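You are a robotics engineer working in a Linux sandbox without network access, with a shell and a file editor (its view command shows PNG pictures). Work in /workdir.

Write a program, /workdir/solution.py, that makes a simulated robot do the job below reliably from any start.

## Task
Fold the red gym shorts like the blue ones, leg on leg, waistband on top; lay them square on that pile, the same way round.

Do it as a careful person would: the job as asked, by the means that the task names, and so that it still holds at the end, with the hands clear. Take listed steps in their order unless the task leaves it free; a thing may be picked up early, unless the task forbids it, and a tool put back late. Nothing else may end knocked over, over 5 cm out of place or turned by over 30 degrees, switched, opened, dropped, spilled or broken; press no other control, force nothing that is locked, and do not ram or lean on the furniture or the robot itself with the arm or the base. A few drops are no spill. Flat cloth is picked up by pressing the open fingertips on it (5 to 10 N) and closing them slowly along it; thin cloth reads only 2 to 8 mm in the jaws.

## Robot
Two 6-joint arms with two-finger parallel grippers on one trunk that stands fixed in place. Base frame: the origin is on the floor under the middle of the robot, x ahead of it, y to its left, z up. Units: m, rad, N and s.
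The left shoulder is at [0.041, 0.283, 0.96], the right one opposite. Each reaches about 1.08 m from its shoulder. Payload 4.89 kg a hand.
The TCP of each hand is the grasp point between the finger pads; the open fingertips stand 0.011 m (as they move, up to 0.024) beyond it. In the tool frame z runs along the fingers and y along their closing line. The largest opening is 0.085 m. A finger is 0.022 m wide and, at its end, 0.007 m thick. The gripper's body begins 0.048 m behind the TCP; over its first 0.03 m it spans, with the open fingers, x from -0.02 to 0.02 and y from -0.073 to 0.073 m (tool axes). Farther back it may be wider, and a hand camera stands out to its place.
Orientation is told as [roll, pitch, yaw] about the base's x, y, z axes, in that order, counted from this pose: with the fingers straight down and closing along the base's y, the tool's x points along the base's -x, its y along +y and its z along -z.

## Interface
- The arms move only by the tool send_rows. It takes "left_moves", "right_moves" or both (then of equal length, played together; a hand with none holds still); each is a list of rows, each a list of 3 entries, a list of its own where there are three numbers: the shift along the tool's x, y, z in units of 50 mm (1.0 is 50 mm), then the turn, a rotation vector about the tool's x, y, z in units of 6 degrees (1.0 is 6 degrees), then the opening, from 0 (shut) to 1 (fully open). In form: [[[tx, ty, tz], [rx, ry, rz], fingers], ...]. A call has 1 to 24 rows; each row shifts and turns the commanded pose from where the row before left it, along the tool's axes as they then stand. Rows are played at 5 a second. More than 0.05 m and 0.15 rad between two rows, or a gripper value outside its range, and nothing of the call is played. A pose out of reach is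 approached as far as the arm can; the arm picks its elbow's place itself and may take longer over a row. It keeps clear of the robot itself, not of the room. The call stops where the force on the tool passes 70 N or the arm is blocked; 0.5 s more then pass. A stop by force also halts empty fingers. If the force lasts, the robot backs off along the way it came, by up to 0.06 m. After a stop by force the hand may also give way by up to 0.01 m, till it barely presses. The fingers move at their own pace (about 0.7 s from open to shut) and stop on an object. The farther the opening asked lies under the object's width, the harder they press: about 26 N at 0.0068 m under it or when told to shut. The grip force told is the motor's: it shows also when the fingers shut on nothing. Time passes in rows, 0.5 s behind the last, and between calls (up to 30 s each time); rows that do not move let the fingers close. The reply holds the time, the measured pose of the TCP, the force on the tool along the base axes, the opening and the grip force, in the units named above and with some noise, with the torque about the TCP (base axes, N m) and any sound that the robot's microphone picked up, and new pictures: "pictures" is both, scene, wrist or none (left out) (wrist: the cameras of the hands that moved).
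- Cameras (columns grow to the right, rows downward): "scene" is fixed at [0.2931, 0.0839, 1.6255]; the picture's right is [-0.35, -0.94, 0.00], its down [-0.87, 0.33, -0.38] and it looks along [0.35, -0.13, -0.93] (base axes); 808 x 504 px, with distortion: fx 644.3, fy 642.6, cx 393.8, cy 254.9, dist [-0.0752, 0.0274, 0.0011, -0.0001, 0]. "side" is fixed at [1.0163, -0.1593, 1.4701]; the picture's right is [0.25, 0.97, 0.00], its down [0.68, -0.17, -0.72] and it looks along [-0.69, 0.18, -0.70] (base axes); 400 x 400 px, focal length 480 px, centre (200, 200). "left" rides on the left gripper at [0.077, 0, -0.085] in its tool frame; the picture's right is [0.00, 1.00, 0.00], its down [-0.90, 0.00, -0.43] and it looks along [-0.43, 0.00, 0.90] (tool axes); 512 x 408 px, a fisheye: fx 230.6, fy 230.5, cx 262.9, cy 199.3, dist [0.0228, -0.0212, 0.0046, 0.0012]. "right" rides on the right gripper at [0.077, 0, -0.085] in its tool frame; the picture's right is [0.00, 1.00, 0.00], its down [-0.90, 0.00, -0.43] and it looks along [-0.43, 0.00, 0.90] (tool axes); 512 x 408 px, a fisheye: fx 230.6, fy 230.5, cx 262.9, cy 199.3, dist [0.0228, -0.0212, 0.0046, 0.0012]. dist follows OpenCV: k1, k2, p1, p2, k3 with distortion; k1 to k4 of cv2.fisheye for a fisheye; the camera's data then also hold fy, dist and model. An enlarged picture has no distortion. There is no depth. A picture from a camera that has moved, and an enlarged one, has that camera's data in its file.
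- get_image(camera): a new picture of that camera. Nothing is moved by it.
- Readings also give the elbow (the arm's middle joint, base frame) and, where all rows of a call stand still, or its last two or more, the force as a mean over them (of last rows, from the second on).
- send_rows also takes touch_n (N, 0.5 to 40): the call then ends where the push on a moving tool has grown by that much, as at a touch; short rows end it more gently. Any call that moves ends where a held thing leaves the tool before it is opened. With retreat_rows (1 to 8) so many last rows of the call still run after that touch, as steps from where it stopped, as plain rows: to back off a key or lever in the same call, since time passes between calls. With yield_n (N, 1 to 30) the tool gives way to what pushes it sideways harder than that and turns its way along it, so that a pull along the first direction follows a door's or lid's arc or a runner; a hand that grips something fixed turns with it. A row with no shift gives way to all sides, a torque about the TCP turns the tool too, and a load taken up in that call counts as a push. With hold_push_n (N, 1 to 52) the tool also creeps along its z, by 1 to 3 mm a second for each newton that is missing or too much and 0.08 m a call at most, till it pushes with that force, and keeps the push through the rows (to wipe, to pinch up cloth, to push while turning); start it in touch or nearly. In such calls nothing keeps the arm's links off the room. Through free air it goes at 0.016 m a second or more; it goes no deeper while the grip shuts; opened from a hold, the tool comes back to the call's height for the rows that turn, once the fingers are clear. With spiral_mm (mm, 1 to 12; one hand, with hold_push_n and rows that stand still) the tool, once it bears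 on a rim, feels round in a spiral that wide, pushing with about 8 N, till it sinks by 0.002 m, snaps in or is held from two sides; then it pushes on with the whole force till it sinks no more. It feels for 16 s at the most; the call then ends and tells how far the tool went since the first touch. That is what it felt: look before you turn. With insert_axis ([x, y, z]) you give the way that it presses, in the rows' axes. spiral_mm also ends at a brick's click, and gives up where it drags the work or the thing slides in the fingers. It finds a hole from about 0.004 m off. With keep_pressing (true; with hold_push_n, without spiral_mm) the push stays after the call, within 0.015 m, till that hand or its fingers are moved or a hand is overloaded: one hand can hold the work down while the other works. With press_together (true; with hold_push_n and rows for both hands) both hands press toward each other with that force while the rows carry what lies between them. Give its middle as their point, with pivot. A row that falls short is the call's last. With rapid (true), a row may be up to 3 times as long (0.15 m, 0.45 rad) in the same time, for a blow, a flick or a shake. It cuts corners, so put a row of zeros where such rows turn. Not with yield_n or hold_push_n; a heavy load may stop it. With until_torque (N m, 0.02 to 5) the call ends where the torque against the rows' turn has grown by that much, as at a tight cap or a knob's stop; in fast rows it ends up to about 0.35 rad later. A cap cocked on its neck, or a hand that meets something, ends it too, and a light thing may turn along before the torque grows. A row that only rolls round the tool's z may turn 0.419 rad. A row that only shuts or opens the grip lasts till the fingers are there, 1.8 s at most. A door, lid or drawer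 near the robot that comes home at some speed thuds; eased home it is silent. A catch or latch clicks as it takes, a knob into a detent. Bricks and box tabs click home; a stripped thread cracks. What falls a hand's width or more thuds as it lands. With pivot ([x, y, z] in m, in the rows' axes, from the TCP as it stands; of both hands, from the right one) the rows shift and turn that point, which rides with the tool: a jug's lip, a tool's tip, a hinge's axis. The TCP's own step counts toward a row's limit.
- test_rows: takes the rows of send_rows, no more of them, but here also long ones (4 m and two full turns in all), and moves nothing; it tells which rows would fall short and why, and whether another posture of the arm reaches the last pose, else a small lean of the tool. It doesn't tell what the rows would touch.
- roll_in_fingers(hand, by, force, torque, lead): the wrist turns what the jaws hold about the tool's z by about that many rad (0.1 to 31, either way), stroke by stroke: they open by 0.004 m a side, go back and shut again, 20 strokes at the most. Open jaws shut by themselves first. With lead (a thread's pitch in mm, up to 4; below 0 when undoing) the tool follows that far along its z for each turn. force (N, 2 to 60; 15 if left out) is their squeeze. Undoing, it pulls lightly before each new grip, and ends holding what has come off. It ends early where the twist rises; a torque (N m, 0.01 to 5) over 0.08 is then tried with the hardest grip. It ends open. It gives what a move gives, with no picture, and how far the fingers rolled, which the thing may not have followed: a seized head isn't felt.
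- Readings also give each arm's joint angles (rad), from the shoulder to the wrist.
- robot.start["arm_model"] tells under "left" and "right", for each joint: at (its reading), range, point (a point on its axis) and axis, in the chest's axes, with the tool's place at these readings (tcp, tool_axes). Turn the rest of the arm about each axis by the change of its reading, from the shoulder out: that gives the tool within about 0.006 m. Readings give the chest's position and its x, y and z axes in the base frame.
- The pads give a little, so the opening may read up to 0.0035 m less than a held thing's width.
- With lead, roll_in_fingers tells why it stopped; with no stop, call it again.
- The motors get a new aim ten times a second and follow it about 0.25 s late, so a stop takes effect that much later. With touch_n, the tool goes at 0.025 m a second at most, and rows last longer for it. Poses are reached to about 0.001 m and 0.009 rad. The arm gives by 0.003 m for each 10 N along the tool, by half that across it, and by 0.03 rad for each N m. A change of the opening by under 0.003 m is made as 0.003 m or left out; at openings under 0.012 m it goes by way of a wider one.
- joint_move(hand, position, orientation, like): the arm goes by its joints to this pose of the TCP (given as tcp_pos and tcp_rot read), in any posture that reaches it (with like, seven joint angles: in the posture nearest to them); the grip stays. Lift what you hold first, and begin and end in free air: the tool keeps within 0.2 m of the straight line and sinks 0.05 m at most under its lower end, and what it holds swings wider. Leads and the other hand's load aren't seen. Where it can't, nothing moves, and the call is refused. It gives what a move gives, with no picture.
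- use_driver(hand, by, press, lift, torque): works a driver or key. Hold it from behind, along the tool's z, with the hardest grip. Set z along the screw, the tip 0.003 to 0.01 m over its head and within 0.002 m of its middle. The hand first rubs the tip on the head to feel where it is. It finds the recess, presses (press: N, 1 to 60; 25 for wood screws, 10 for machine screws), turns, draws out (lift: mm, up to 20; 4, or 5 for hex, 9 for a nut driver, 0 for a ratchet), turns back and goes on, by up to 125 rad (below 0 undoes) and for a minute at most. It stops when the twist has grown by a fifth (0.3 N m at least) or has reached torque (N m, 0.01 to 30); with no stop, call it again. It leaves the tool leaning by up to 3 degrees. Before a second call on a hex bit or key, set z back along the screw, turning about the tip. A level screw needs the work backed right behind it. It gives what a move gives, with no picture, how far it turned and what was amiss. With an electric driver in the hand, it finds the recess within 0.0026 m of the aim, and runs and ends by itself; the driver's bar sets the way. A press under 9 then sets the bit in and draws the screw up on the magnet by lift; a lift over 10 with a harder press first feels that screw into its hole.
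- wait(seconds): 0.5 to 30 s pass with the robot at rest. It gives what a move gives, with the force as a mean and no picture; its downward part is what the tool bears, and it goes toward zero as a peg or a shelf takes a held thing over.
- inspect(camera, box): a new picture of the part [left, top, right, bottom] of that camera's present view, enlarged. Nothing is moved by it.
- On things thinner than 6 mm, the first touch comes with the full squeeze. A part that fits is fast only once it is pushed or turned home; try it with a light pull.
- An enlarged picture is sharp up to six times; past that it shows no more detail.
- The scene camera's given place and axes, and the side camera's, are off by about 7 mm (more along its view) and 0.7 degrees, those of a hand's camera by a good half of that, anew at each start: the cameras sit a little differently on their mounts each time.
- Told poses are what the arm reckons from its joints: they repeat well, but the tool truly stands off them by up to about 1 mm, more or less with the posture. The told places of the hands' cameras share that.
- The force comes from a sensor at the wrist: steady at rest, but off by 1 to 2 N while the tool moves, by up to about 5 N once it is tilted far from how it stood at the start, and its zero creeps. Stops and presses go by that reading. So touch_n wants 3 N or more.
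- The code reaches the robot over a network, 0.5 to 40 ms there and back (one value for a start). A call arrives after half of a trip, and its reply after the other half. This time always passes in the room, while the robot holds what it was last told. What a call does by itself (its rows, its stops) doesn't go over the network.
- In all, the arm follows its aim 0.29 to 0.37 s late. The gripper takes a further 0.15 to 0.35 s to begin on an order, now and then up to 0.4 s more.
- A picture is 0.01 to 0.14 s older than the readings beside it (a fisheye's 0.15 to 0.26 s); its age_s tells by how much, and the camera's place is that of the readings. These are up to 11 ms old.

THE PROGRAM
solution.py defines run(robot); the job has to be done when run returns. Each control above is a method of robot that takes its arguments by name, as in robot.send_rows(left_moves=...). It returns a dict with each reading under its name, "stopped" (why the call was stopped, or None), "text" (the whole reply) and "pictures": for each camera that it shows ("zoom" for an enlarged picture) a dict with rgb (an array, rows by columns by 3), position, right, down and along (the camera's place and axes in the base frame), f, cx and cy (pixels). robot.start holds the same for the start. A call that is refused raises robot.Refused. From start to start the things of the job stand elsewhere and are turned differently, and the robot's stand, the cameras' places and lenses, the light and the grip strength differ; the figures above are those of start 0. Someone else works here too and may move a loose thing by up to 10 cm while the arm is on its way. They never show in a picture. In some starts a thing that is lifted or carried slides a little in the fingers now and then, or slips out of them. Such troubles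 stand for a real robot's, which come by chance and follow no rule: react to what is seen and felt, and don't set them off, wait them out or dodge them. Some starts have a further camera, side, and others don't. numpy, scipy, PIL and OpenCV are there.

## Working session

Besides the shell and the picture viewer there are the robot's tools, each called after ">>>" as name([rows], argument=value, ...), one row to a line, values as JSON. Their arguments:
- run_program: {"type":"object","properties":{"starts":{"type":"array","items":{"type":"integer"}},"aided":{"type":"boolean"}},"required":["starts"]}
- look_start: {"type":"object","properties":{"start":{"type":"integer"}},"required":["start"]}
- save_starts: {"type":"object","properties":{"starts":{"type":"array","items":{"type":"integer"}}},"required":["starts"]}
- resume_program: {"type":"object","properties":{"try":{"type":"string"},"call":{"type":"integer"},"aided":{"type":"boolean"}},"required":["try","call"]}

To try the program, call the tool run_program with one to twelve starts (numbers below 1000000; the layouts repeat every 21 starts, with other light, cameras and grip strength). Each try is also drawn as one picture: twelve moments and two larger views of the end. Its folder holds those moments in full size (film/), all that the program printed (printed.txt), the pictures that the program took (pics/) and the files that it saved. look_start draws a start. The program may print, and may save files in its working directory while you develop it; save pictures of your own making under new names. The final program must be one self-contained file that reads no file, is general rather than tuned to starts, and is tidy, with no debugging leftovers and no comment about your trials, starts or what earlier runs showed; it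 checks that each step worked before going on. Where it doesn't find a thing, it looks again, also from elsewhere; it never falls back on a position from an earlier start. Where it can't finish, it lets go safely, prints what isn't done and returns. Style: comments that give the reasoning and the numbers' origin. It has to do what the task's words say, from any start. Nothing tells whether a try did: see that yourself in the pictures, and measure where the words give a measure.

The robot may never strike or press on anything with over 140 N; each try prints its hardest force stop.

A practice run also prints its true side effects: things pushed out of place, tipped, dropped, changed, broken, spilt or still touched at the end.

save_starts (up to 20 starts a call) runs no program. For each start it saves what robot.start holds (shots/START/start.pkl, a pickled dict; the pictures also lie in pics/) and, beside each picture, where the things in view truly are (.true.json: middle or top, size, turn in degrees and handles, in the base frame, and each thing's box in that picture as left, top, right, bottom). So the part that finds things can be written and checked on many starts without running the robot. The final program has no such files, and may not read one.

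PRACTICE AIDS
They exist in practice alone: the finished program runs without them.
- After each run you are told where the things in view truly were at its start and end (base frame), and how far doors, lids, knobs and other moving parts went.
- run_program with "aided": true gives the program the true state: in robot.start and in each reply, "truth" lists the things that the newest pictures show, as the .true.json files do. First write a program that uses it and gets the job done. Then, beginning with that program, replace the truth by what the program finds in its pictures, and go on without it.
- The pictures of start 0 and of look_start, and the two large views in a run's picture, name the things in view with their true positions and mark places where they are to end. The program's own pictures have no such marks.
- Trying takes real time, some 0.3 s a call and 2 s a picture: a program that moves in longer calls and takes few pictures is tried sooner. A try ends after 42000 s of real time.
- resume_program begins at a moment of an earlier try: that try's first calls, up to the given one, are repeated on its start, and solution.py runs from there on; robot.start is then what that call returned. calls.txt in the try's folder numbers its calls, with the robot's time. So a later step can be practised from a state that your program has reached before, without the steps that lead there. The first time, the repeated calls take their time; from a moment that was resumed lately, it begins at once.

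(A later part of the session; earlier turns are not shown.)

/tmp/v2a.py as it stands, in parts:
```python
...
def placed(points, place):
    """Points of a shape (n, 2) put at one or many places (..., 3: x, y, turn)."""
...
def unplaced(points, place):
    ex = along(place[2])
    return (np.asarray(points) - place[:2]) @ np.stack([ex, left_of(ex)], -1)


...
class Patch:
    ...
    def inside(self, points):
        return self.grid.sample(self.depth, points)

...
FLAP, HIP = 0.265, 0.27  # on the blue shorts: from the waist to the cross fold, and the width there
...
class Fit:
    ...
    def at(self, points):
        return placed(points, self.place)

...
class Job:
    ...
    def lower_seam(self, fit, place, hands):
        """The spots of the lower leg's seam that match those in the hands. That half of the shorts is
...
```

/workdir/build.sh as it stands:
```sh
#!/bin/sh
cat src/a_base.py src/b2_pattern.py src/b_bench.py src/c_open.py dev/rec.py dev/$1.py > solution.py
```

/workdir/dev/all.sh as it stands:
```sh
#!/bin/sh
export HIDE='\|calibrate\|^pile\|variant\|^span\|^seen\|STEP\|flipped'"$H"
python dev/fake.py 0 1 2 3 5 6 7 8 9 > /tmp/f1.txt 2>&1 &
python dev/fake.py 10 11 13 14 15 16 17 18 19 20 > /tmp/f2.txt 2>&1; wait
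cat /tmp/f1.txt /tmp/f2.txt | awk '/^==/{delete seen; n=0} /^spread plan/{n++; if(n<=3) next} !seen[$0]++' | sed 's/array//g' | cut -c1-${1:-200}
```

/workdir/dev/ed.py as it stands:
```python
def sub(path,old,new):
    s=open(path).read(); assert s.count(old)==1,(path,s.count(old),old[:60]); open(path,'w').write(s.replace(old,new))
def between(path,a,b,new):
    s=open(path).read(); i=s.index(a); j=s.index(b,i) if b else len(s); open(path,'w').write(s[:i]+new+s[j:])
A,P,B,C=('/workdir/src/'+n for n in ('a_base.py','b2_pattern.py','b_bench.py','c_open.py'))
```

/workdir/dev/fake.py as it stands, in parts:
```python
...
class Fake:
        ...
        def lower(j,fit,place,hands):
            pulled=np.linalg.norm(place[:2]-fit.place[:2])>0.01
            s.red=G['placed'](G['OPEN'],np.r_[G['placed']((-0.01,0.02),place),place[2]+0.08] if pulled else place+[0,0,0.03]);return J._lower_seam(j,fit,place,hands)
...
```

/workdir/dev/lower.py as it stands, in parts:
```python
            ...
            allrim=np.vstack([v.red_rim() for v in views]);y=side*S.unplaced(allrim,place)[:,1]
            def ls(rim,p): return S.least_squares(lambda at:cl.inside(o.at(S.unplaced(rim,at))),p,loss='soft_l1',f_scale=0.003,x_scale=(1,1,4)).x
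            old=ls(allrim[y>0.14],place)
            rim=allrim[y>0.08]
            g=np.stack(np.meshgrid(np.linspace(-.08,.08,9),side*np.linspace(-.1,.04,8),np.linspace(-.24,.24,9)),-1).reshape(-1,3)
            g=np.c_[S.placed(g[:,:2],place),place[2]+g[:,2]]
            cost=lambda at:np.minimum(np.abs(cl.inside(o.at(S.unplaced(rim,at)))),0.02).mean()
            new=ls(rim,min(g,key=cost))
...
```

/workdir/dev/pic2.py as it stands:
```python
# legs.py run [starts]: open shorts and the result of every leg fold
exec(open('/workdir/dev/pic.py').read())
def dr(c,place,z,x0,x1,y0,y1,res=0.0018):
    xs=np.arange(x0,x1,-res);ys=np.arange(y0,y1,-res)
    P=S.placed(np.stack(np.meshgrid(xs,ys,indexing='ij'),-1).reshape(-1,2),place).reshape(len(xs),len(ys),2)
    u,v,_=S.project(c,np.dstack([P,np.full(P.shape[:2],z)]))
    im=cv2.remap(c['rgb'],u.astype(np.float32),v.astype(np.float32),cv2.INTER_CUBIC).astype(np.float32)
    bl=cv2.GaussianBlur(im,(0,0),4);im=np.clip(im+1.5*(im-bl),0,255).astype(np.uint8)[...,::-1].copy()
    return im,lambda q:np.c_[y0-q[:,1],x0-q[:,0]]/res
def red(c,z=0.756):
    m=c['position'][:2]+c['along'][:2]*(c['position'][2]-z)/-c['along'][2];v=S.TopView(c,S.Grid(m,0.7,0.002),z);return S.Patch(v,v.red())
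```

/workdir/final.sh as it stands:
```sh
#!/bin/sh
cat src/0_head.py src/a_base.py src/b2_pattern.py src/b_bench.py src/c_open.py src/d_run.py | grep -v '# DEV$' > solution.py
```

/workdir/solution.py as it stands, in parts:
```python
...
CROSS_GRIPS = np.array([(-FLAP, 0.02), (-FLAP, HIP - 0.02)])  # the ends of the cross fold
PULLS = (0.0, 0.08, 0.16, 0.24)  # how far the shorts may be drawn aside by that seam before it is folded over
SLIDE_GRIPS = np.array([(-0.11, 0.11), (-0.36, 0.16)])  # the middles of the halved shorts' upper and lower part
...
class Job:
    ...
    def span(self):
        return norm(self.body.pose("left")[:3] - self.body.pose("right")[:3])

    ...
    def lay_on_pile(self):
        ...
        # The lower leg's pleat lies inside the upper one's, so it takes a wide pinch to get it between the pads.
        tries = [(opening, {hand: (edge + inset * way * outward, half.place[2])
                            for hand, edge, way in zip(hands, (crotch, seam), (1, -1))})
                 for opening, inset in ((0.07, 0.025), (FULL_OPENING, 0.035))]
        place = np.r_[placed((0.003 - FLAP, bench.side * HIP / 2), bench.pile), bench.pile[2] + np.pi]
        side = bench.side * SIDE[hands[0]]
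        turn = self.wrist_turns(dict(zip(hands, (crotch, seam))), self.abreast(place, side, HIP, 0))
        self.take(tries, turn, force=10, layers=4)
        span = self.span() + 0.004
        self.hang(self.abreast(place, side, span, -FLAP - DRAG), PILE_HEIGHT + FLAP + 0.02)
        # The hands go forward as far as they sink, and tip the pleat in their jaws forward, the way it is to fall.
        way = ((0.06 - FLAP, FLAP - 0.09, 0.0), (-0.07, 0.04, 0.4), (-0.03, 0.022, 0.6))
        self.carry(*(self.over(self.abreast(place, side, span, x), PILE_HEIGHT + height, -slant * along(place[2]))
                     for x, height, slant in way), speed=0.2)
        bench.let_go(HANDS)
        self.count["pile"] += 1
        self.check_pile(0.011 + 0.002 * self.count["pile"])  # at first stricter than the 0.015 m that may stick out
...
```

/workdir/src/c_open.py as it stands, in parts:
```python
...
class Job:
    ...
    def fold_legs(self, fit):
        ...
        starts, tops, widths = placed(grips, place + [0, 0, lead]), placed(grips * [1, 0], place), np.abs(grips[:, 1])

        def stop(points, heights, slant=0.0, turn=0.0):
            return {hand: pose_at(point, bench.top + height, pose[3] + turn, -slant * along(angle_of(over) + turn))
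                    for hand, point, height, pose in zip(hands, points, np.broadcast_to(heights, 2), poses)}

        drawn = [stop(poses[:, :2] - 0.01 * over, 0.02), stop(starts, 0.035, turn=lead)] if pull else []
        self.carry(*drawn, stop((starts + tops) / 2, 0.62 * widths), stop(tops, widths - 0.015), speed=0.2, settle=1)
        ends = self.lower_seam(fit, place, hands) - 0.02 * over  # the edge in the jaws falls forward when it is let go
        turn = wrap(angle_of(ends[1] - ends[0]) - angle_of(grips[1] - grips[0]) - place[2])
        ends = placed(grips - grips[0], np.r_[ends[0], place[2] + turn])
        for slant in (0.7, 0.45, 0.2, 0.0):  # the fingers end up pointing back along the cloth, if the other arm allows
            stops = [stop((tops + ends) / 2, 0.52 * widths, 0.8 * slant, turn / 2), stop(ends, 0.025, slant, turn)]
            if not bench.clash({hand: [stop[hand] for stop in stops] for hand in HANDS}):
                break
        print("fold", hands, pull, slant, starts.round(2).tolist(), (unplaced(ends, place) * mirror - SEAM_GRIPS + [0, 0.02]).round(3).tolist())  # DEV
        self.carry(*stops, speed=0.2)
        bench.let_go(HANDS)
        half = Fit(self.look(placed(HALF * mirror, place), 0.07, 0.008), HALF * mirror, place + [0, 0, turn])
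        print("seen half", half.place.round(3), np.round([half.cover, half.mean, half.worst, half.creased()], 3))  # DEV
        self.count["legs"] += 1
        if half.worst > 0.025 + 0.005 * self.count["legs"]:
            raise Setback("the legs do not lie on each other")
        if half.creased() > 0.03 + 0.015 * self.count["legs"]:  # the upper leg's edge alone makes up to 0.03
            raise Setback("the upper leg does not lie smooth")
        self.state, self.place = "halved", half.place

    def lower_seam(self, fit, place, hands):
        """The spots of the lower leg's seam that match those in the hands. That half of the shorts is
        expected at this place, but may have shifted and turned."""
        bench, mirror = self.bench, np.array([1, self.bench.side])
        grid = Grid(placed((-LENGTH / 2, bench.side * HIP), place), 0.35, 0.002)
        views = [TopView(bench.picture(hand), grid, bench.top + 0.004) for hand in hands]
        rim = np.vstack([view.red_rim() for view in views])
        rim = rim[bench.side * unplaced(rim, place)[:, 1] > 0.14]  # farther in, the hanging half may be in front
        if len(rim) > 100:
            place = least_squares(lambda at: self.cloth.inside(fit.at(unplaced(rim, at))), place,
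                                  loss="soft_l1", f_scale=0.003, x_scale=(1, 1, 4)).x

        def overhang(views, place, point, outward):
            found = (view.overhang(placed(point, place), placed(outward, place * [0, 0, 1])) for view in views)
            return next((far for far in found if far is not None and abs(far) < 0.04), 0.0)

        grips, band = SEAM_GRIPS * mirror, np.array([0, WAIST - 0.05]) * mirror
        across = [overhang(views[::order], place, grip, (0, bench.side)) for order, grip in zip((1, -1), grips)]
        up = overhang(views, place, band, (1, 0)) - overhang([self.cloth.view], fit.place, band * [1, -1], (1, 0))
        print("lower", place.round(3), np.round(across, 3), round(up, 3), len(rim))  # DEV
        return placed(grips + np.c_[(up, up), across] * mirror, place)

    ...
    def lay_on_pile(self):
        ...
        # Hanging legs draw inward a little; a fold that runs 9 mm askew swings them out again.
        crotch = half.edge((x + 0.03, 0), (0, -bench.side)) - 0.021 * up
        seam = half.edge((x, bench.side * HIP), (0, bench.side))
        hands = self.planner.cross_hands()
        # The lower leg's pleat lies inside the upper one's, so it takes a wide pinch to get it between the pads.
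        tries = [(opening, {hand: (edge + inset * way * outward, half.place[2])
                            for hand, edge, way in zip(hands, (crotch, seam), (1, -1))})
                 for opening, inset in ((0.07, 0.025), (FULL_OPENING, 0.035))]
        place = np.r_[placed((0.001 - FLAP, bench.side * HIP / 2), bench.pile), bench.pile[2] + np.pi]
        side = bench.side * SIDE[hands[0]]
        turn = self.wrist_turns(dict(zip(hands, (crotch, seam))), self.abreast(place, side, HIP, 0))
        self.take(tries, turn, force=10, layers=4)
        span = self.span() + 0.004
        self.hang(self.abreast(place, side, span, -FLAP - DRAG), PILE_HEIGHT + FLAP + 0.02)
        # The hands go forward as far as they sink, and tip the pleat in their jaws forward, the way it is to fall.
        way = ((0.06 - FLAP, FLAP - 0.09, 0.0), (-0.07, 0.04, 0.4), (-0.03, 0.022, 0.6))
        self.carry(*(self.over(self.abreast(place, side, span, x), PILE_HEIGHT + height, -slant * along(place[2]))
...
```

View /tmp/a.png

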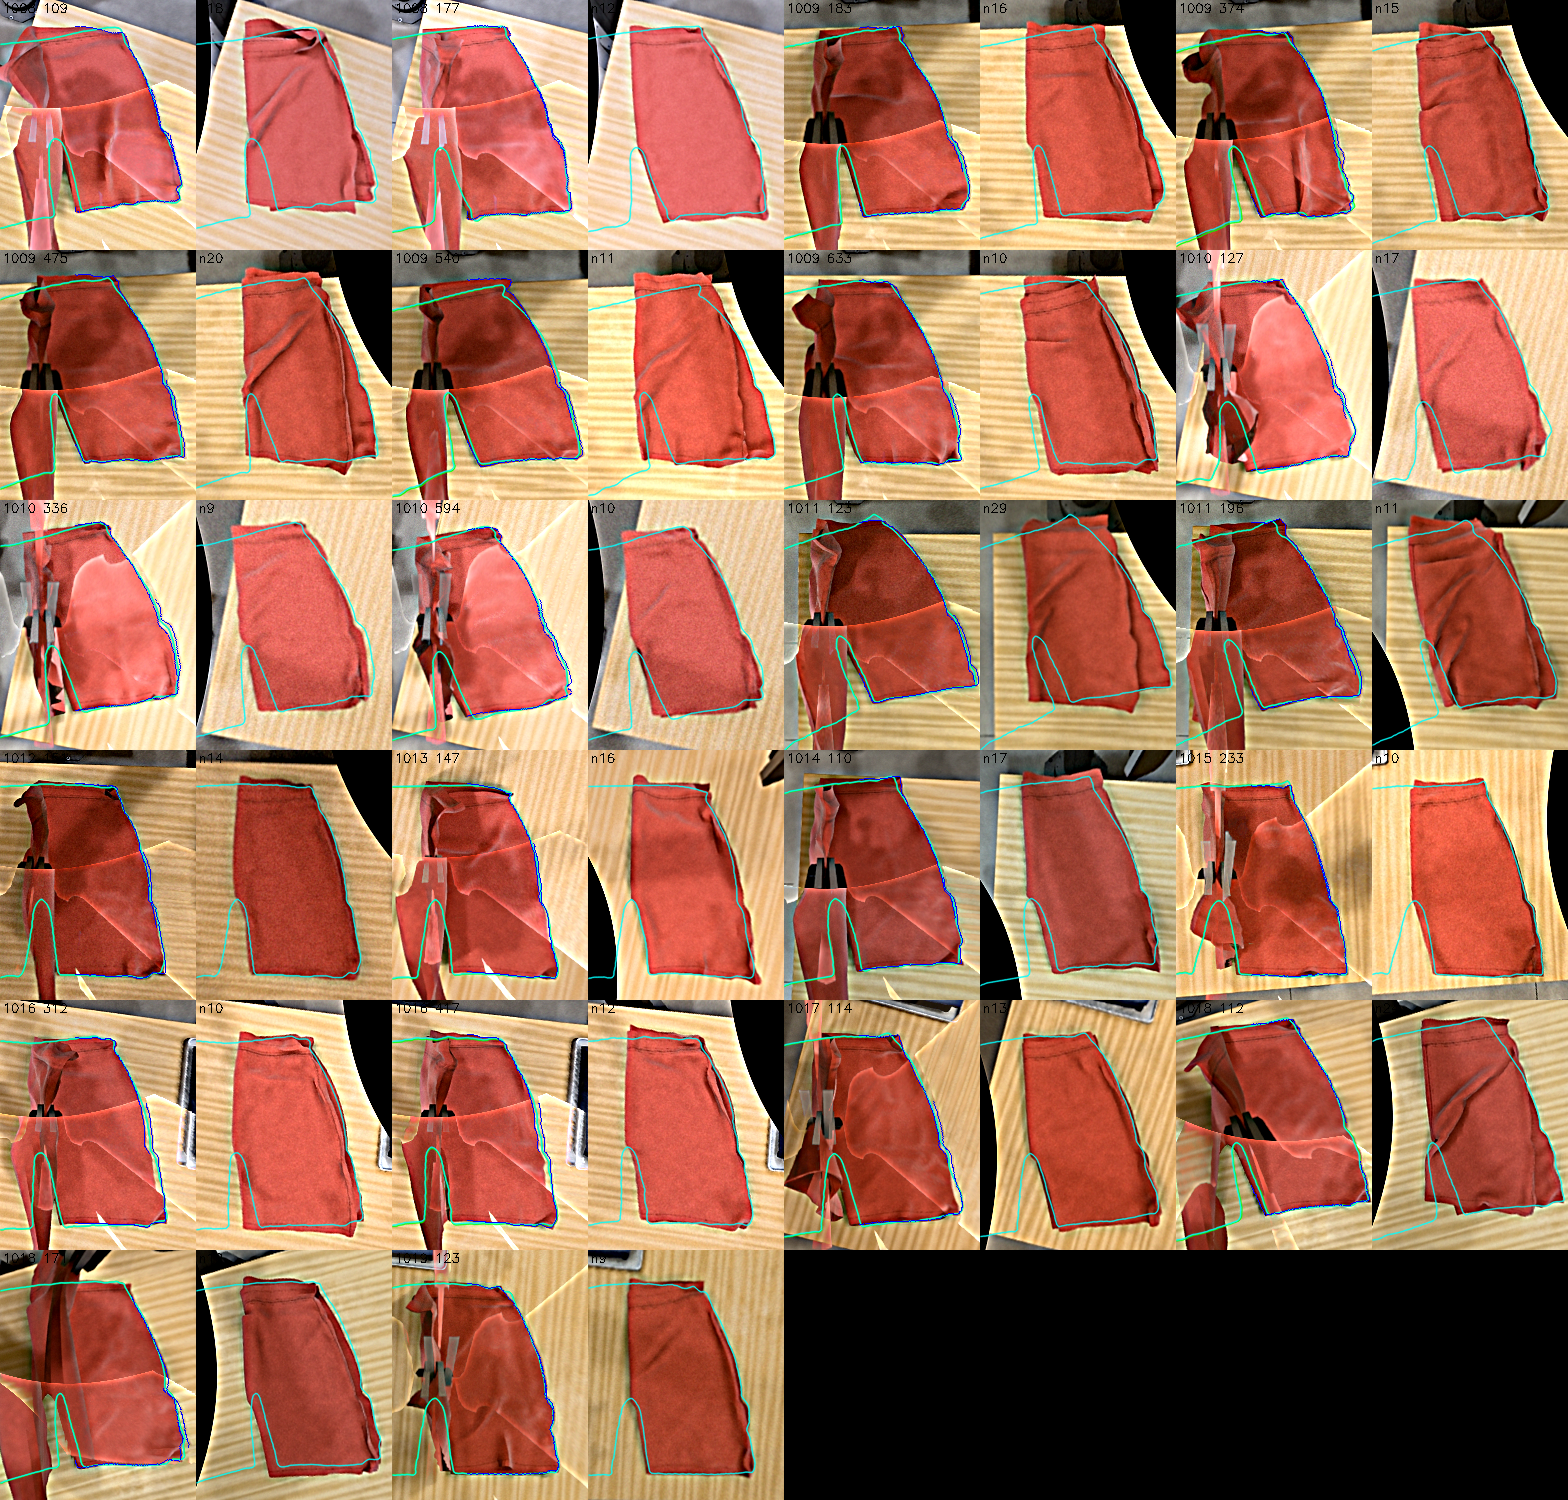

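```bash
cd /workdir && python3 - <<'EOF'
exec(open('/workdir/dev/ed.py').read())
sub(C,'''        rim = rim[bench.side * unplaced(rim, place)[:, 1] > 0.14]  # farther in, the hanging half may be in front
        if len(rim) > 100:
            place = least_squares(lambda at: self.cloth.inside(fit.at(unplaced(rim, at))), place,
                                  loss="soft_l1", f_scale=0.003, x_scale=(1, 1, 4)).x

''','''        rim = rim[bench.side * unplaced(rim, place)[:, 1] > 0.09]  # farther in, the hanging half may be in front

        def gaps(at):
            return np.clip(self.cloth.inside(fit.at(unplaced(rim, at))), -0.025, 0.025)

        if len(rim) > 100:  # a rough search comes first, as the seam alone would fit at several places
            steps = np.linspace(-1, 1, 9)
            near = place + np.stack(np.meshgrid(0.1 * steps, 0.1 * steps, 0.24 * steps), -1).reshape(-1, 3)
            place = min(near, key=lambda at: np.abs(gaps(at)).mean())
            place = least_squares(gaps, place, loss="soft_l1", f_scale=0.003, x_scale=(1, 1, 4)).x

''')
sub(C,'''        ends = self.lower_seam(fit, place, hands) - 0.02 * over  # the edge in the jaws falls forward when it is let go
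''','''        # Let go, the edge in the jaws falls forward, and the loose hem farther than the waist.
        ends = self.lower_seam(fit, place, hands) - np.outer((0.021, 0.031), over)
''')
sub(C,'''        if half.worst > 0.025 + 0.005 * self.count["legs"]:
            raise''','''        # Each 0.01 m by which one seam misses the other adds 2 % to the area that they cover.
        if half.worst > 0.025 + 0.005 * self.count["legs"] or half.cover > 1.04 + 0.015 * self.count["legs"]:
            raise''')
sub(C,'''placed((0.001 - FLAP, bench.side * HIP / 2), bench.pile)''','''placed((0.001 - FLAP, bench.side * (HIP / 2 + 0.002)), bench.pile)''')
EOF
grep -h RES runs/024_*/log.txt
python3 - <<'EOF'
s=open('/workdir/dev/lower.py').read()
s=s.replace("""g=np.stack(np.meshgrid(np.linspace(-.08,.08,9),side*np.linspace(-.1,.04,8),np.linspace(-.24,.24,9)),-1).reshape(-1,3)
            g=np.c_[S.placed(g[:,:2],place),place[2]+g[:,2]]""","""st=np.linspace(-1,1,9);g=place+np.stack(np.meshgrid(.1*st,.1*st,.24*st),-1).reshape(-1,3)""").replace("0.02).mean()","0.025).mean()").replace("y>0.08","y>0.09").replace("lambda at:cl.inside(o.at(S.unplaced(rim,at))),p","lambda at:np.clip(cl.inside(o.at(S.unplaced(rim,at))),-.025,.025),p")
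open('/workdir/dev/lower.py','w').write(s)
EOF
time python3 dev/lower.py 24
```

```text
RES beyond fold,crotch,waist,seam [0.009 0.005 0.006 0.001] turn 0.022 [1.017 0.003 0.012 0.035] False
RES beyond fold,crotch,waist,seam [0.004 0.012 0.007 0.   ] turn -0.004 [1.051 0.005 0.023 0.032] False
RES beyond fold,crotch,waist,seam [0.005 0.01  0.01  0.007] turn 0.019 [1.032 0.006 0.024 0.047] False
RES beyond fold,crotch,waist,seam [ 0.002  0.011  0.004 -0.   ] turn 0.047 [1.016 0.004 0.013 0.046] False
RES beyond fold,crotch,waist,seam [0.008 0.007 0.003 0.001] turn 0.015 [1.021 0.005 0.022 0.1  ] False
RES beyond fold,crotch,waist,seam [ 0.009 -0.     0.005  0.007] turn 0.028 [1.048 0.005 0.015 0.057] False
RES beyond fold,crotch,waist,seam [0.003 0.009 0.009 0.005] turn 0.024 [1.043 0.004 0.016 0.029] False
RES beyond fold,crotch,waist,seam [0.006 0.007 0.008 0.006] turn 0.03 [1.051 0.005 0.017 0.069] False
RES beyond fold,crotch,waist,seam [-0.     0.012  0.016 -0.006] turn 0.015 [1.021 0.005 0.03  0.047] False
RES beyond fold,crotch,waist,seam [0.006 0.018 0.011 0.013] turn 0.025 [1.091 0.007 0.025 0.044] False
RES beyond fold,crotch,waist,seam [0.001 0.019 0.003 0.003] turn 0.041 [1.035 0.006 0.02  0.057] False
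RES beyond fold,crotch,waist,seam [0.004 0.01  0.014 0.001] turn 0.026 [1.019 0.005 0.026 0.057] False
RES beyond fold,crotch,waist,seam [0.006 0.015 0.012 0.007] turn 0.091 [1.08  0.007 0.022 0.029] False
1020 106 pull 0.08 old [0.01  0.034 0.063] 0.0034 new [0.01  0.034 0.064] 0.0034 412 notch 0.009
1021 185 pull 0.0 old [-0.    -0.006 -0.006] 0.003 new [ 0.    -0.006 -0.006] 0.003 451 notch 0.01
1023 111 pull 0.24 old [0.017 0.026 0.042] 0.0031 new [0.016 0.027 0.044] 0.0031 380 notch 0.011
1023 288 pull 0.24 old [ 0.019  0.021 -0.073] 0.0036 new [ 0.016  0.022 -0.071] 0.0036 323 notch 0.009
1024 101 pull 0.0 old [0.001 0.001 0.004] 0.002 new [0.    0.001 0.006] 0.0021 549 notch 0.013
1024 199 pull 0.0 old [-0.003  0.     0.008] 0.0017 new [-0.003  0.     0.009] 0.0017 492 notch 0.012
1026 125 pull 0.08 old [0.01  0.035 0.136] 0.0019 new [0.01  0.035 0.135] 0.0019 320 notch 0.017
1026 220 pull 0.08 old [-0.004  0.017  0.07 ] 0.0027 new [-0.003  0.018  0.069] 0.0028 257 notch 0.013
1027 175 pull 0.08 old [0.009 0.036 0.038] 0.0022 new [0.008 0.037 0.041] 0.0021 345 notch 0.014
1029 102 pull 0.16 old [0.011 0.039 0.029] 0.0023 new [0.011 0.039 0.029] 0.0023 394 notch 0.012
1030 111 pull 0.08 old [0.01  0.052 0.118] 0.0039 new [0.008 0.052 0.121] 0.0038 390 notch 0.013
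1031 123 pull 0.24 old [0. 0. 0.] 0.024 new [0.018 0.079 0.088] 0.0023 305 notch 0.022
1032 120 pull 0.24 old [0.002 0.061 0.187] 0.0034 new [0.003 0.06  0.184] 0.0035 404 notch 0.011
1032 229 pull 0.24 old [0.005 0.056 0.19 ] 0.0034 new [0.003 0.056 0.194] 0.0034 393 notch 0.011
1038 114 pull 0.16 old [0.015 0.031 0.07 ] 0.0021 new [0.015 0.031 0.069] 0.0021 387 notch 0.015
1039 112 pull 0.16 old [0.019 0.017 0.054] 0.0029 new [0.018 0.017 0.056] 0.0029 383 notch 0.009
real	0m7.945s
user	0m7.441s
sys	0m0.879s
```

```bash
cd /workdir && python3 - <<'EOF'
exec(open('/workdir/dev/ed.py').read())
sub(C,'''placed((0.001 - FLAP, bench.side * (HIP / 2 + 0.002)), bench.pile)''','''placed((-FLAP, bench.side * (HIP + TAUT) / 2), bench.pile)''')
sub(C,'''span = self.span() + 0.004''','''span = self.span() + TAUT''')
sub(C,'''PULLS = (''','''TAUT = 0.004  # the hands part by this much on lifting that fold, so that it does not sag
PULLS = (''')
EOF
./build.sh e7; timeout 560 dev/all.sh 160 | grep -v "^spread plan\|^lay plans" | head -120; cp final_v1.py solution.py
```

```text
== 0 17.0
Going back a step: the fingers did not get hold of the cloth.
waist 0.001
lower [ 0.427 -0.025  2.697] [0.003 0.003] -0.0 458
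fold ('left', 'right') 0.16 0.7 [[0.36, -0.21], [0.56, -0.48]] [[0.008, -0.013], [0.012, 0.003]]
push 0.08 cloth off tray 0.109
RES beyond fold,crotch,waist,seam [0.001 0.002 0.001 0.001] turn -0.002 [0.997 0.001 0.003 0.   ] False
The shorts lie folded on the pile, each edge within 5 mm of the pile's.
push 0.0 cloth off tray -0.095
#127 t=222.0 w=17 ti
== 1 32.2
push -0.32 cloth off tray 0.579
waist 0.002
lower [ 0.557 -0.204  3.357] [0.002 0.002] -0.001 427
fold ('left', 'right') 0.08 0.7 [[0.62, -0.39], [0.94, -0.49]] [[0.008, -0.015], [0.012, 0.004]]
RES beyond fold,crotch,waist,seam [ 0.001  0.001  0.002 -0.001] turn -0.002 [0.994 0.001 0.004 0.   ] False
The shorts lie folded on the pile, each edge within 7 mm of the pile's.
push 0.0 cloth off tray -0.004
#110 t=198.4 w=32 ti
== 2 25.1
push -0.13 cloth off tray 0.364
waist 0.0
lower [0.464 0.46  2.045] [0.002 0.003] 0.001 389
fold ('left', 'right') 0.24 0.7 [[0.3, 0.35], [0.29, 0.02]] [[0.01, -0.014], [0.014, 0.004]]
slid [0.582 0.112 3.012] [0.999 0.001 0.003]
push 0.24 cloth off tray 0.009
RES beyond fold,crotch,waist,seam [ 0.002  0.002  0.002 -0.   ] turn -0.003 [1.    0.001 0.003 0.   ] False
The shorts lie folded on the pile, each edge within 6 mm of the pile's.
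push 0.0 cloth off tray -0.085
#141 t=259.4 w=25 ti
== 3 29.0
push -0.16 cloth off tray 0.329
waist 0.002
lower [ 0.543 -0.222  3.224] [0.002 0.003] -0.0 429
fold ('left', 'right') 0.24 0.7 [[0.58, -0.42], [0.89, -0.55]] [[0.008, -0.015], [0.012, 0.003]]
push 0.0 cloth off tray 0.126
RES beyond fold,crotch,waist,seam [ 0.001  0.002  0.001 -0.001] turn 0.003 [0.993 0.001 0.003 0.   ] False
The shorts lie folded on the pile, each edge within 7 mm of the pile's.
#112 t=197.5 w=29 ti
== 5 31.1
push -0.32 cloth off tray 0.609
waist 0.002
lower [0.748 0.065 1.603] [0.002 0.003] -0.0 479
fold ('left', 'right') 0.0 0.7 [[0.54, -0.02], [0.47, -0.35]] [[0.007, 0.002], [0.007, 0.004]]
slid [ 0.437 -0.392  2.877] [0.998 0.001 0.003]
push 0.0 cloth off tray 0.056
RES beyond fold,crotch,waist,seam [ 0.002  0.001  0.002 -0.001] turn -0.001 [0.992 0.001 0.004 0.   ] False
The shorts lie folded on the pile, each edge within 7 mm of the pile's.
#120 t=218.2 w=31 ti
== 6 26.7
push -0.16 cloth off tray 0.398
waist 0.0
lower [ 0.567 -0.222  3.224] [0.002 0.003] -0.001 422
fold ('left', 'right') 0.24 0.7 [[0.6, -0.42], [0.91, -0.55]] [[0.008, -0.015], [0.012, 0.004]]
push 0.06 cloth off tray 0.162
RES beyond fold,crotch,waist,seam [ 0.003  0.002  0.002 -0.001] turn -0.002 [0.996 0.001 0.003 0.   ] False
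The shorts lie folded on the pile, each edge within 7 mm of the pile's.
push 0.0 cloth off tray -0.096
#119 t=206.3 w=27 ti
== 7 27.0
push -0.06 cloth off tray 0.29
waist 0.001
lower [ 0.68  -0.249  4.875] [0.002 0.003] -0.001 452
fold ('right', 'left') 0.0 0.7 [[0.87, -0.14], [0.9, 0.19]] [[0.006, 0.002], [0.006, 0.003]]
push 0.2 cloth off tray 0.08
RES beyond fold,crotch,waist,seam [ 0.001  0.001  0.001 -0.001] turn -0.001 [0.998 0.001 0.003 0.   ] False
The shorts lie folded on the pile, each edge within 7 mm of the pile's.
push 0.0 cloth off tray -0.095
#122 t=210.0 w=27 ti
== 8 25.5
push -0.16 cloth off tray 0.295
waist 0.0
lower [0.461 0.183 3.173] [0.002 0.003] -0.001 467
fold ('right', 'left') 0.0 0.7 [[0.55, -0.02], [0.87, -0.09]] [[0.006, 0.002], [0.007, 0.004]]
slid [0.438 0.064 3.01 ] [0.999 0.001 0.003]
push 0.0 cloth off tray 0.062
RES beyond fold,crotch,waist,seam [ 0.002  0.002  0.    -0.001] turn -0.001 [0.998 0.001 0.003 0.   ] False
The shorts lie folded on the pile, each edge within 7 mm of the pile's.
#119 t=210.3 w=26 ti
== 9 25.8
waist 0.002
lower [0.529 0.489 1.913] [0.002 0.003] -0.001 404
fold ('left', 'right') 0.16 0.7 [[0.35, 0.4], [0.3, 0.07]] [[0.008, -0.014], [0.013, 0.003]]
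slid [0.509 0.112 2.877] [0.999 0.001 0.003]
push 0.26 cloth off tray 0.031
RES beyond fold,crotch,waist,seam [0.001 0.002 0.002 0.001] turn -0.0 [0.998 0.001 0.004 0.   ] False
The shorts lie folded on the pile, each edge within 5 mm of the pile's.
push 0.0 cloth off tray -0.064
#115 t=209.5 w=26 ti
== 10 26.2
push -0.16 cloth off tray 0.426
waist 0.001
lower [0.473 0.077 2.966] [0.003 0.003] -0.0 595
fold ('right', 'left') 0.16 0.7 [[0.46, -0.12], [0.72, -0.33]] [[0.008, -0.013], [0.013, 0.005]]
push 0.04 cloth off tray 0.048
RES beyond fold,crotch,waist,seam [ 0.001  0.001  0.    -0.001] turn -0.001 [0.994 0.001 0.003 0.   ] False
The shorts lie folded on the pile, each edge within 7 mm of the pile's.
push 0.0 cloth off tray -0.095
#120 t=208.2 w=26 ti
== 11 25.6
waist 0.001
lower [ 0.752 -0.153  4.875] [0.004 0.003] -0.001 511
fold ('right', 'left') 0.0 0.7 [[0.94, -0.04], [0.97, 0.29]] [[0.007, 0.003], [0.007, 0.003]]
RES beyond fold,crotch,waist,seam [ 0.001  0.     0.002 -0.001] turn 0.002 [0.993 0.001 0.004 0.   ] False
The shorts lie folded on the pile, each edge within 7 mm of the pile's.
#95 t=169.3 w=26 tid
== 13 29.3
push -0.32 cloth off tray 0.541
waist 0.002
lower [0.461 0.206 3.173] [0.002 0.003] -0.001 463
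fold ('right', 'left') 0.0 0.7 [[0.55, 0.0], [0.87, -0.07]] [[0.007, 0.003], [0.007, 0.004]]
slid [0.462 0.04  3.011] [0.999 0.001 0.003]
push 0.0 cloth off tray 0.058
RES beyond fold,crotch,waist,seam [0.002 0.002 0.002 0.   ] turn -0.0 [1.    0.001 0.004 0.   ] False
The shorts lie folded on the pile, each edge within 6 mm of the pile's.
#119 t=216.1 w=29 ti
== 14 26.0
push -0.08 cloth off tray 0.197
waist 0.001
lower [ 0.656 -0.488  4.747] [0.002 0.003] -0.001 492
```

```bash
cd /workdir && grep -c "CRASH\|FAILED\|Traceback" /tmp/f1.txt /tmp/f2.txt; ./final.sh && python3 -m pyflakes solution.py; grep -c DEV solution.py; awk 'length>125' solution.py | wc -l; wc -l solution.py; cp solution.py final_v2.py
```

```text
/tmp/f1.txt:0
/tmp/f2.txt:0
0
0
1541 solution.py
python3.13: No module named pyflakes
```

>>> run_program(starts=[2101,2102,2103,2112,2113,2114,2115,2116,2117,2118,2119,2120])

```text
start 2101: the program ran to its end; ended at 269 s after 113 calls; force stops 0; side effects: none; picture: runs/025_start2101/film.png
truly, at the start (base frame, m): red gym shorts middle [0.828, -0.392, 0.782], its own corners (two of the hem, then the upper outer ends) [[0.872, -0.394, 0.751], [0.845, -0.273, 0.751], [0.74, -0.287, 0.756], [0.733, -0.417, 0.752]], the middle of its top edge [0.79, -0.322, 0.751], 19% lying open; folded blue shorts middle [0.653, 0.165, 0.778], turned 99.0 degrees; folded blue shorts middle [0.662, 0.17, 0.762], turned 97.0 degrees; linen tray middle [0.651, 0.161, 0.756], turned 98.0 degrees
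truly, at the end (base frame, m): red gym shorts middle [0.667, 0.161, 0.798], its own corners (two of the hem, then the upper outer ends) [[0.563, 0.314, 0.787], [0.596, 0.296, 0.787], [0.525, 0.178, 0.832], [0.509, 0.192, 0.8]], the middle of its top edge [0.532, 0.01, 0.793], 31% lying open
The shorts lie folded on the pile, each edge within 9 mm of the pile's.

start 2102: the program ran to its end; ended at 691 s after 260 calls; force stops 0; side effects: none; picture: runs/025_start2102/film.png
truly, at the start (base frame, m): red gym shorts middle [0.778, 0.224, 0.782], its own corners (two of the hem, then the upper outer ends) [[0.822, 0.23, 0.751], [0.774, 0.344, 0.752], [0.673, 0.313, 0.756], [0.69, 0.183, 0.752]], the middle of its top edge [0.728, 0.286, 0.751], 19% lying open
truly, at the end (base frame, m): red gym shorts middle [0.663, 0.738, 0.803], its own corners (two of the hem, then the upper outer ends) [[0.552, 0.89, 0.788], [0.602, 0.889, 0.788], [0.525, 0.768, 0.829], [0.545, 0.756, 0.795]], the middle of its top edge [0.561, 0.599, 0.805], 27% lying open
Going back a step: the legs do not lie on each other.
Going back a step: the cloth slipped out of the fingers.
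The shorts lie folded on the pile, each edge within 16 mm of the pile's.

start 2103: the program ran to its end; ended at 538 s after 206 calls; force stops 0; side effects: none; picture: runs/025_start2103/film.png
truly, at the start (base frame, m): red gym shorts middle [0.744, -0.1, 0.782], its own corners (two of the hem, then the upper outer ends) [[0.779, -0.126, 0.751], [0.824, -0.011, 0.751], [0.729, 0.037, 0.756], [0.651, -0.068, 0.752]], the middle of its top edge [0.751, -0.02, 0.751], 19% lying open; folded blue shorts middle [0.726, 0.395, 0.778], turned 82.0 degrees
truly, at the end (base frame, m): red gym shorts middle [0.744, 0.383, 0.798], its own corners (two of the hem, then the upper outer ends) [[0.737, 0.552, 0.795], [0.7, 0.557, 0.793], [0.631, 0.459, 0.797], [0.595, 0.436, 0.814]], the middle of its top edge [0.569, 0.288, 0.789], 30% lying open
Going back a step: the upper leg does not lie smooth.
The shorts lie folded on the pile, each edge within 8 mm of the pile's.

start 2112: the program ran to its end; ended at 469 s after 188 calls; force stops 0; side effects: none; picture: runs/025_start2112/film.png
truly, at the start (base frame, m): red gym shorts middle [0.798, -0.404, 0.782], its own corners (two of the hem, then the upper outer ends) [[0.842, -0.411, 0.751], [0.828, -0.288, 0.752], [0.723, -0.289, 0.756], [0.701, -0.418, 0.752]], the middle of its top edge [0.768, -0.33, 0.751], 18% lying open; folded blue shorts middle [0.641, 0.16, 0.778], turned 97.0 degrees; folded blue shorts middle [0.651, 0.163, 0.762], turned 95.0 degrees; linen tray middle [0.639, 0.156, 0.756], turned 96.0 degrees
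truly, at the end (base frame, m): red gym shorts middle [0.664, 0.135, 0.797], its own corners (two of the hem, then the upper outer ends) [[0.57, 0.289, 0.788], [0.609, 0.28, 0.79], [0.515, 0.143, 0.836], [0.538, 0.172, 0.792]], the middle of its top edge [0.531, -0.007, 0.794], 29% lying open
Going back a step: the shorts do not lie square on the pile.
The shorts lie folded on the pile, each edge within 7 mm of the pile's.

start 2113: the program ran to its end; ended at 782 s after 323 calls; force stops 0; side effects: none; picture: runs/025_start2113/film.png
truly, at the start (base frame, m): red gym shorts middle [0.657, -0.016, 0.782], its own corners (two of the hem, then the upper outer ends) [[0.7, -0.014, 0.751], [0.66, 0.103, 0.751], [0.557, 0.079, 0.756], [0.565, -0.051, 0.752]], the middle of its top edge [0.611, 0.049, 0.751], 19% lying open; folded blue shorts middle [0.586, 0.51, 0.778], turned 93.0 degrees; folded blue shorts middle [0.595, 0.512, 0.762], turned 92.0 degrees
truly, at the end (base frame, m): red gym shorts middle [0.601, 0.506, 0.799], its own corners (two of the hem, then the upper outer ends) [[0.567, 0.655, 0.788], [0.539, 0.663, 0.791], [0.445, 0.553, 0.786], [0.46, 0.528, 0.811]], the middle of its top edge [0.463, 0.364, 0.799], 29% lying open; folded blue shorts middle [0.587, 0.519, 0.778], turned 95.0 degrees
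Going back a step: the upper leg does not lie smooth.
Going back a step: no corner of the shorts is within reach.
Going back a step: the shorts do not lie square on the pile.
Going back a step: the fingers did not get hold of the cloth.
The shorts lie folded on the pile, each edge within 9 mm of the pile's.

start 2114: the program ran to its end; ended at 934 s after 361 calls; force stops 0; side effects: none; picture: runs/025_start2114/film.png
truly, at the start (base frame, m): red gym shorts middle [0.871, -0.212, 0.782], its own corners (two of the hem, then the upper outer ends) [[0.831, -0.193, 0.751], [0.808, -0.315, 0.751], [0.909, -0.345, 0.756], [0.967, -0.228, 0.752]], the middle of its top edge [0.878, -0.292, 0.751], 18% lying open
truly, at the end (base frame, m): red gym shorts middle [0.882, -0.633, 0.799], its own corners (two of the hem, then the upper outer ends) [[0.989, -0.79, 0.791], [0.93, -0.791, 0.787], [1.021, -0.663, 0.788], [0.978, -0.651, 0.814]], the middle of its top edge [0.998, -0.484, 0.802], 30% lying open
Going back a step: the shorts do not lie square on the pile.
Going back a step: the cloth slipped out of the fingers.
Going back a step: the cloth slipped out of the fingers.
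Going back a step: the upper leg does not lie smooth.
The shorts lie folded on the pile, each edge within 13 mm of the pile's.

start 2115: the program ran to its end; ended at 376 s after 147 calls; force stops 0; side effects: none; picture: runs/025_start2115/film.png
truly, at the start (base frame, m): red gym shorts middle [0.725, -0.165, 0.782], its own corners (two of the hem, then the upper outer ends) [[0.769, -0.165, 0.751], [0.738, -0.045, 0.751], [0.633, -0.062, 0.756], [0.632, -0.193, 0.752]], the middle of its top edge [0.684, -0.096, 0.751], 19% lying open
truly, at the end (base frame, m): red gym shorts middle [0.629, 0.465, 0.8], its own corners (two of the hem, then the upper outer ends) [[0.572, 0.626, 0.787], [0.505, 0.587, 0.799], [0.491, 0.49, 0.792], [0.474, 0.485, 0.814]], the middle of its top edge [0.51, 0.304, 0.799], 29% lying open
The shorts lie folded on the pile, each edge within 5 mm of the pile's.

start 2116: the program ran to its end; ended at 291 s after 119 calls; force stops 0; side effects: none; picture: runs/025_start2116/film.png
truly, at the start (base frame, m): red gym shorts middle [0.595, -0.047, 0.782], its own corners (two of the hem, then the upper outer ends) [[0.633, -0.068, 0.751], [0.66, 0.053, 0.751], [0.559, 0.086, 0.756], [0.498, -0.029, 0.752]], the middle of its top edge [0.59, 0.032, 0.751], 19% lying open
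truly, at the end (base frame, m): red gym shorts middle [0.633, 0.55, 0.798], its own corners (two of the hem, then the upper outer ends) [[0.582, 0.707, 0.787], [0.542, 0.695, 0.798], [0.508, 0.593, 0.807], [0.494, 0.615, 0.807]], the middle of its top edge [0.484, 0.43, 0.809], 30% lying open
The shorts lie folded on the pile, each edge within 5 mm of the pile's.

start 2117: the program ran to its end; ended at 762 s after 298 calls; force stops 0; side effects: none; picture: runs/025_start2117/film.png
truly, at the start (base frame, m): red gym shorts middle [0.68, -0.416, 0.782], its own corners (two of the hem, then the upper outer ends) [[0.723, -0.423, 0.751], [0.711, -0.3, 0.752], [0.606, -0.3, 0.756], [0.583, -0.428, 0.752]], the middle of its top edge [0.651, -0.341, 0.751], 19% lying open; folded blue shorts middle [0.625, 0.213, 0.778], turned 101.0 degrees; folded blue shorts middle [0.633, 0.215, 0.762], turned 99.0 degrees; linen tray middle [0.623, 0.209, 0.756], turned 100.0 degrees
truly, at the end (base frame, m): red gym shorts middle [0.637, 0.203, 0.797], its own corners (two of the hem, then the upper outer ends) [[0.564, 0.351, 0.787], [0.564, 0.323, 0.8], [0.464, 0.228, 0.784], [0.481, 0.22, 0.811]], the middle of its top edge [0.505, 0.046, 0.799], 31% lying open
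Going back a step: the cloth slipped out of the fingers.
Going back a step: the cloth slipped out of the fingers.
Going back a step: the cloth slipped out of the fingers.
Going back a step: the hands did not get to their goal.
Going back a step: the shorts do not lie square on the pile.
The shorts lie folded on the pile, each edge within 11 mm of the pile's.

start 2118: the program ran to its end; ended at 804 s after 316 calls; force stops 0; side effects: none; picture: runs/025_start2118/film.png
truly, at the start (base frame, m): red gym shorts middle [0.737, 0.043, 0.782], its own corners (two of the hem, then the upper outer ends) [[0.772, 0.017, 0.751], [0.818, 0.132, 0.751], [0.724, 0.181, 0.756], [0.645, 0.076, 0.752]], the middle of its top edge [0.745, 0.123, 0.751], 19% lying open; folded blue shorts middle [0.701, 0.515, 0.778], turned 90.0 degrees; folded blue shorts middle [0.711, 0.517, 0.762], turned 88.0 degrees; linen tray middle [0.699, 0.512, 0.756], turned 89.0 degrees
truly, at the end (base frame, m): red gym shorts middle [0.728, 0.492, 0.798], its own corners (two of the hem, then the upper outer ends) [[0.646, 0.65, 0.784], [0.695, 0.639, 0.787], [0.603, 0.519, 0.825], [0.607, 0.539, 0.797]], the middle of its top edge [0.573, 0.371, 0.801], 29% lying open
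Going back a step: the shorts do not lie square on the pile.
Going back a step: the shorts do not lie square on the pile.
The shorts lie folded on the pile, each edge within 4 mm of the pile's.

start 2119: the program ran to its end; ended at 872 s after 366 calls; force stops 0; side effects: none; picture: runs/025_start2119/film.png
truly, at the start (base frame, m): red gym shorts middle [0.613, 0.026, 0.782], its own corners (two of the hem, then the upper outer ends) [[0.62, -0.017, 0.751], [0.732, 0.035, 0.751], [0.697, 0.135, 0.756], [0.568, 0.113, 0.752]], the middle of its top edge [0.673, 0.079, 0.751], 18% lying open
truly, at the end (base frame, m): red gym shorts middle [0.985, 0.316, 0.798], its own corners (two of the hem, then the upper outer ends) [[1.097, 0.467, 0.785], [1.07, 0.476, 0.806], [0.932, 0.461, 0.794], [0.949, 0.438, 0.813]], the middle of its top edge [0.803, 0.355, 0.811], 29% lying open
Going back a step: the legs do not lie on each other.
Going back a step: the shorts do not lie square on the pile.
Going back a step: the fingers did not get hold of the cloth.
Going back a step: the shorts do not lie square on the pile.
The shorts lie folded on the pile, each edge within 6 mm of the pile's.

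start 2120: the program ran to its end; ended at 454 s after 179 calls; force stops 0; side effects: none; picture: runs/025_start2120/film.png
truly, at the start (base frame, m): red gym shorts middle [0.764, -0.35, 0.782], its own corners (two of the hem, then the upper outer ends) [[0.808, -0.345, 0.751], [0.761, -0.23, 0.752], [0.659, -0.261, 0.756], [0.675, -0.39, 0.752]], the middle of its top edge [0.715, -0.287, 0.751], 19% lying open; folded blue shorts middle [0.685, 0.178, 0.778], turned 88.0 degrees; folded blue shorts middle [0.695, 0.182, 0.762], turned 86.0 degrees; linen tray middle [0.682, 0.175, 0.756], turned 87.0 degrees
truly, at the end (base frame, m): red gym shorts middle [0.7, 0.17, 0.799], its own corners (two of the hem, then the upper outer ends) [[0.622, 0.321, 0.795], [0.674, 0.334, 0.787], [0.573, 0.23, 0.801], [0.551, 0.208, 0.801]], the middle of its top edge [0.552, 0.047, 0.806], 30% lying open
Going back a step: the legs do not lie on each other.
The shorts lie folded on the pile, each edge within 3 mm of the pile's.
```

```bash
cd /workdir; python3 dev/tops.py 25 | grep beyond; cp /tmp/a.png /tmp/b.png; python3 dev/legs.py 25
```

```text
2101 s/120_left.png s/132_left.png 2 beyond fold,y-,waist,y+ [ 9.  5. 13.  0.] max out 19, max in 6
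2102 s/283_left.png s/296_left.png 3 beyond fold,y-,waist,y+ [  9.  11. -12.   7.] max out 17, max in 28
2103 s/234_left.png s/247_left.png 2 beyond fold,y-,waist,y+ [ 8.  5. 11. -5.] max out 12, max in 12
2112 s/207_left.png s/218_left.png 2 beyond fold,y-,waist,y+ [7. 0. 9. 5.] max out 12, max in 18
2113 s/357_left.png s/369_left.png 2 beyond fold,y-,waist,y+ [ 6.  8.  6. -6.] max out 10, max in 9
2114 /390_right.png /403_right.png 3 beyond fold,y-,waist,y+ [10.  7. -7. 11.] max out 18, max in 15
2115 s/165_left.png s/177_left.png 2 beyond fold,y-,waist,y+ [ 9. 12.  2.  7.] max out 18, max in 1
2116 s/126_left.png s/140_left.png 3 beyond fold,y-,waist,y+ [10.  6.  1.  8.] max out 12, max in 2
2117 s/327_left.png s/337_left.png 2 beyond fold,y-,waist,y+ [ 7. -3. 15.  1.] max out 16, max in 8
2118 s/344_left.png s/356_left.png 3 beyond fold,y-,waist,y+ [ 4.  7. -3. -1.] max out 18, max in 20
2119 s/406_left.png s/417_left.png 1 beyond fold,y-,waist,y+ [-1. 12. -6.  2.] max out 17, max in 11
2120 s/203_left.png s/215_left.png 2 beyond fold,y-,waist,y+ [ 5.  3. -1.  4.] max out 9, max in 13
```

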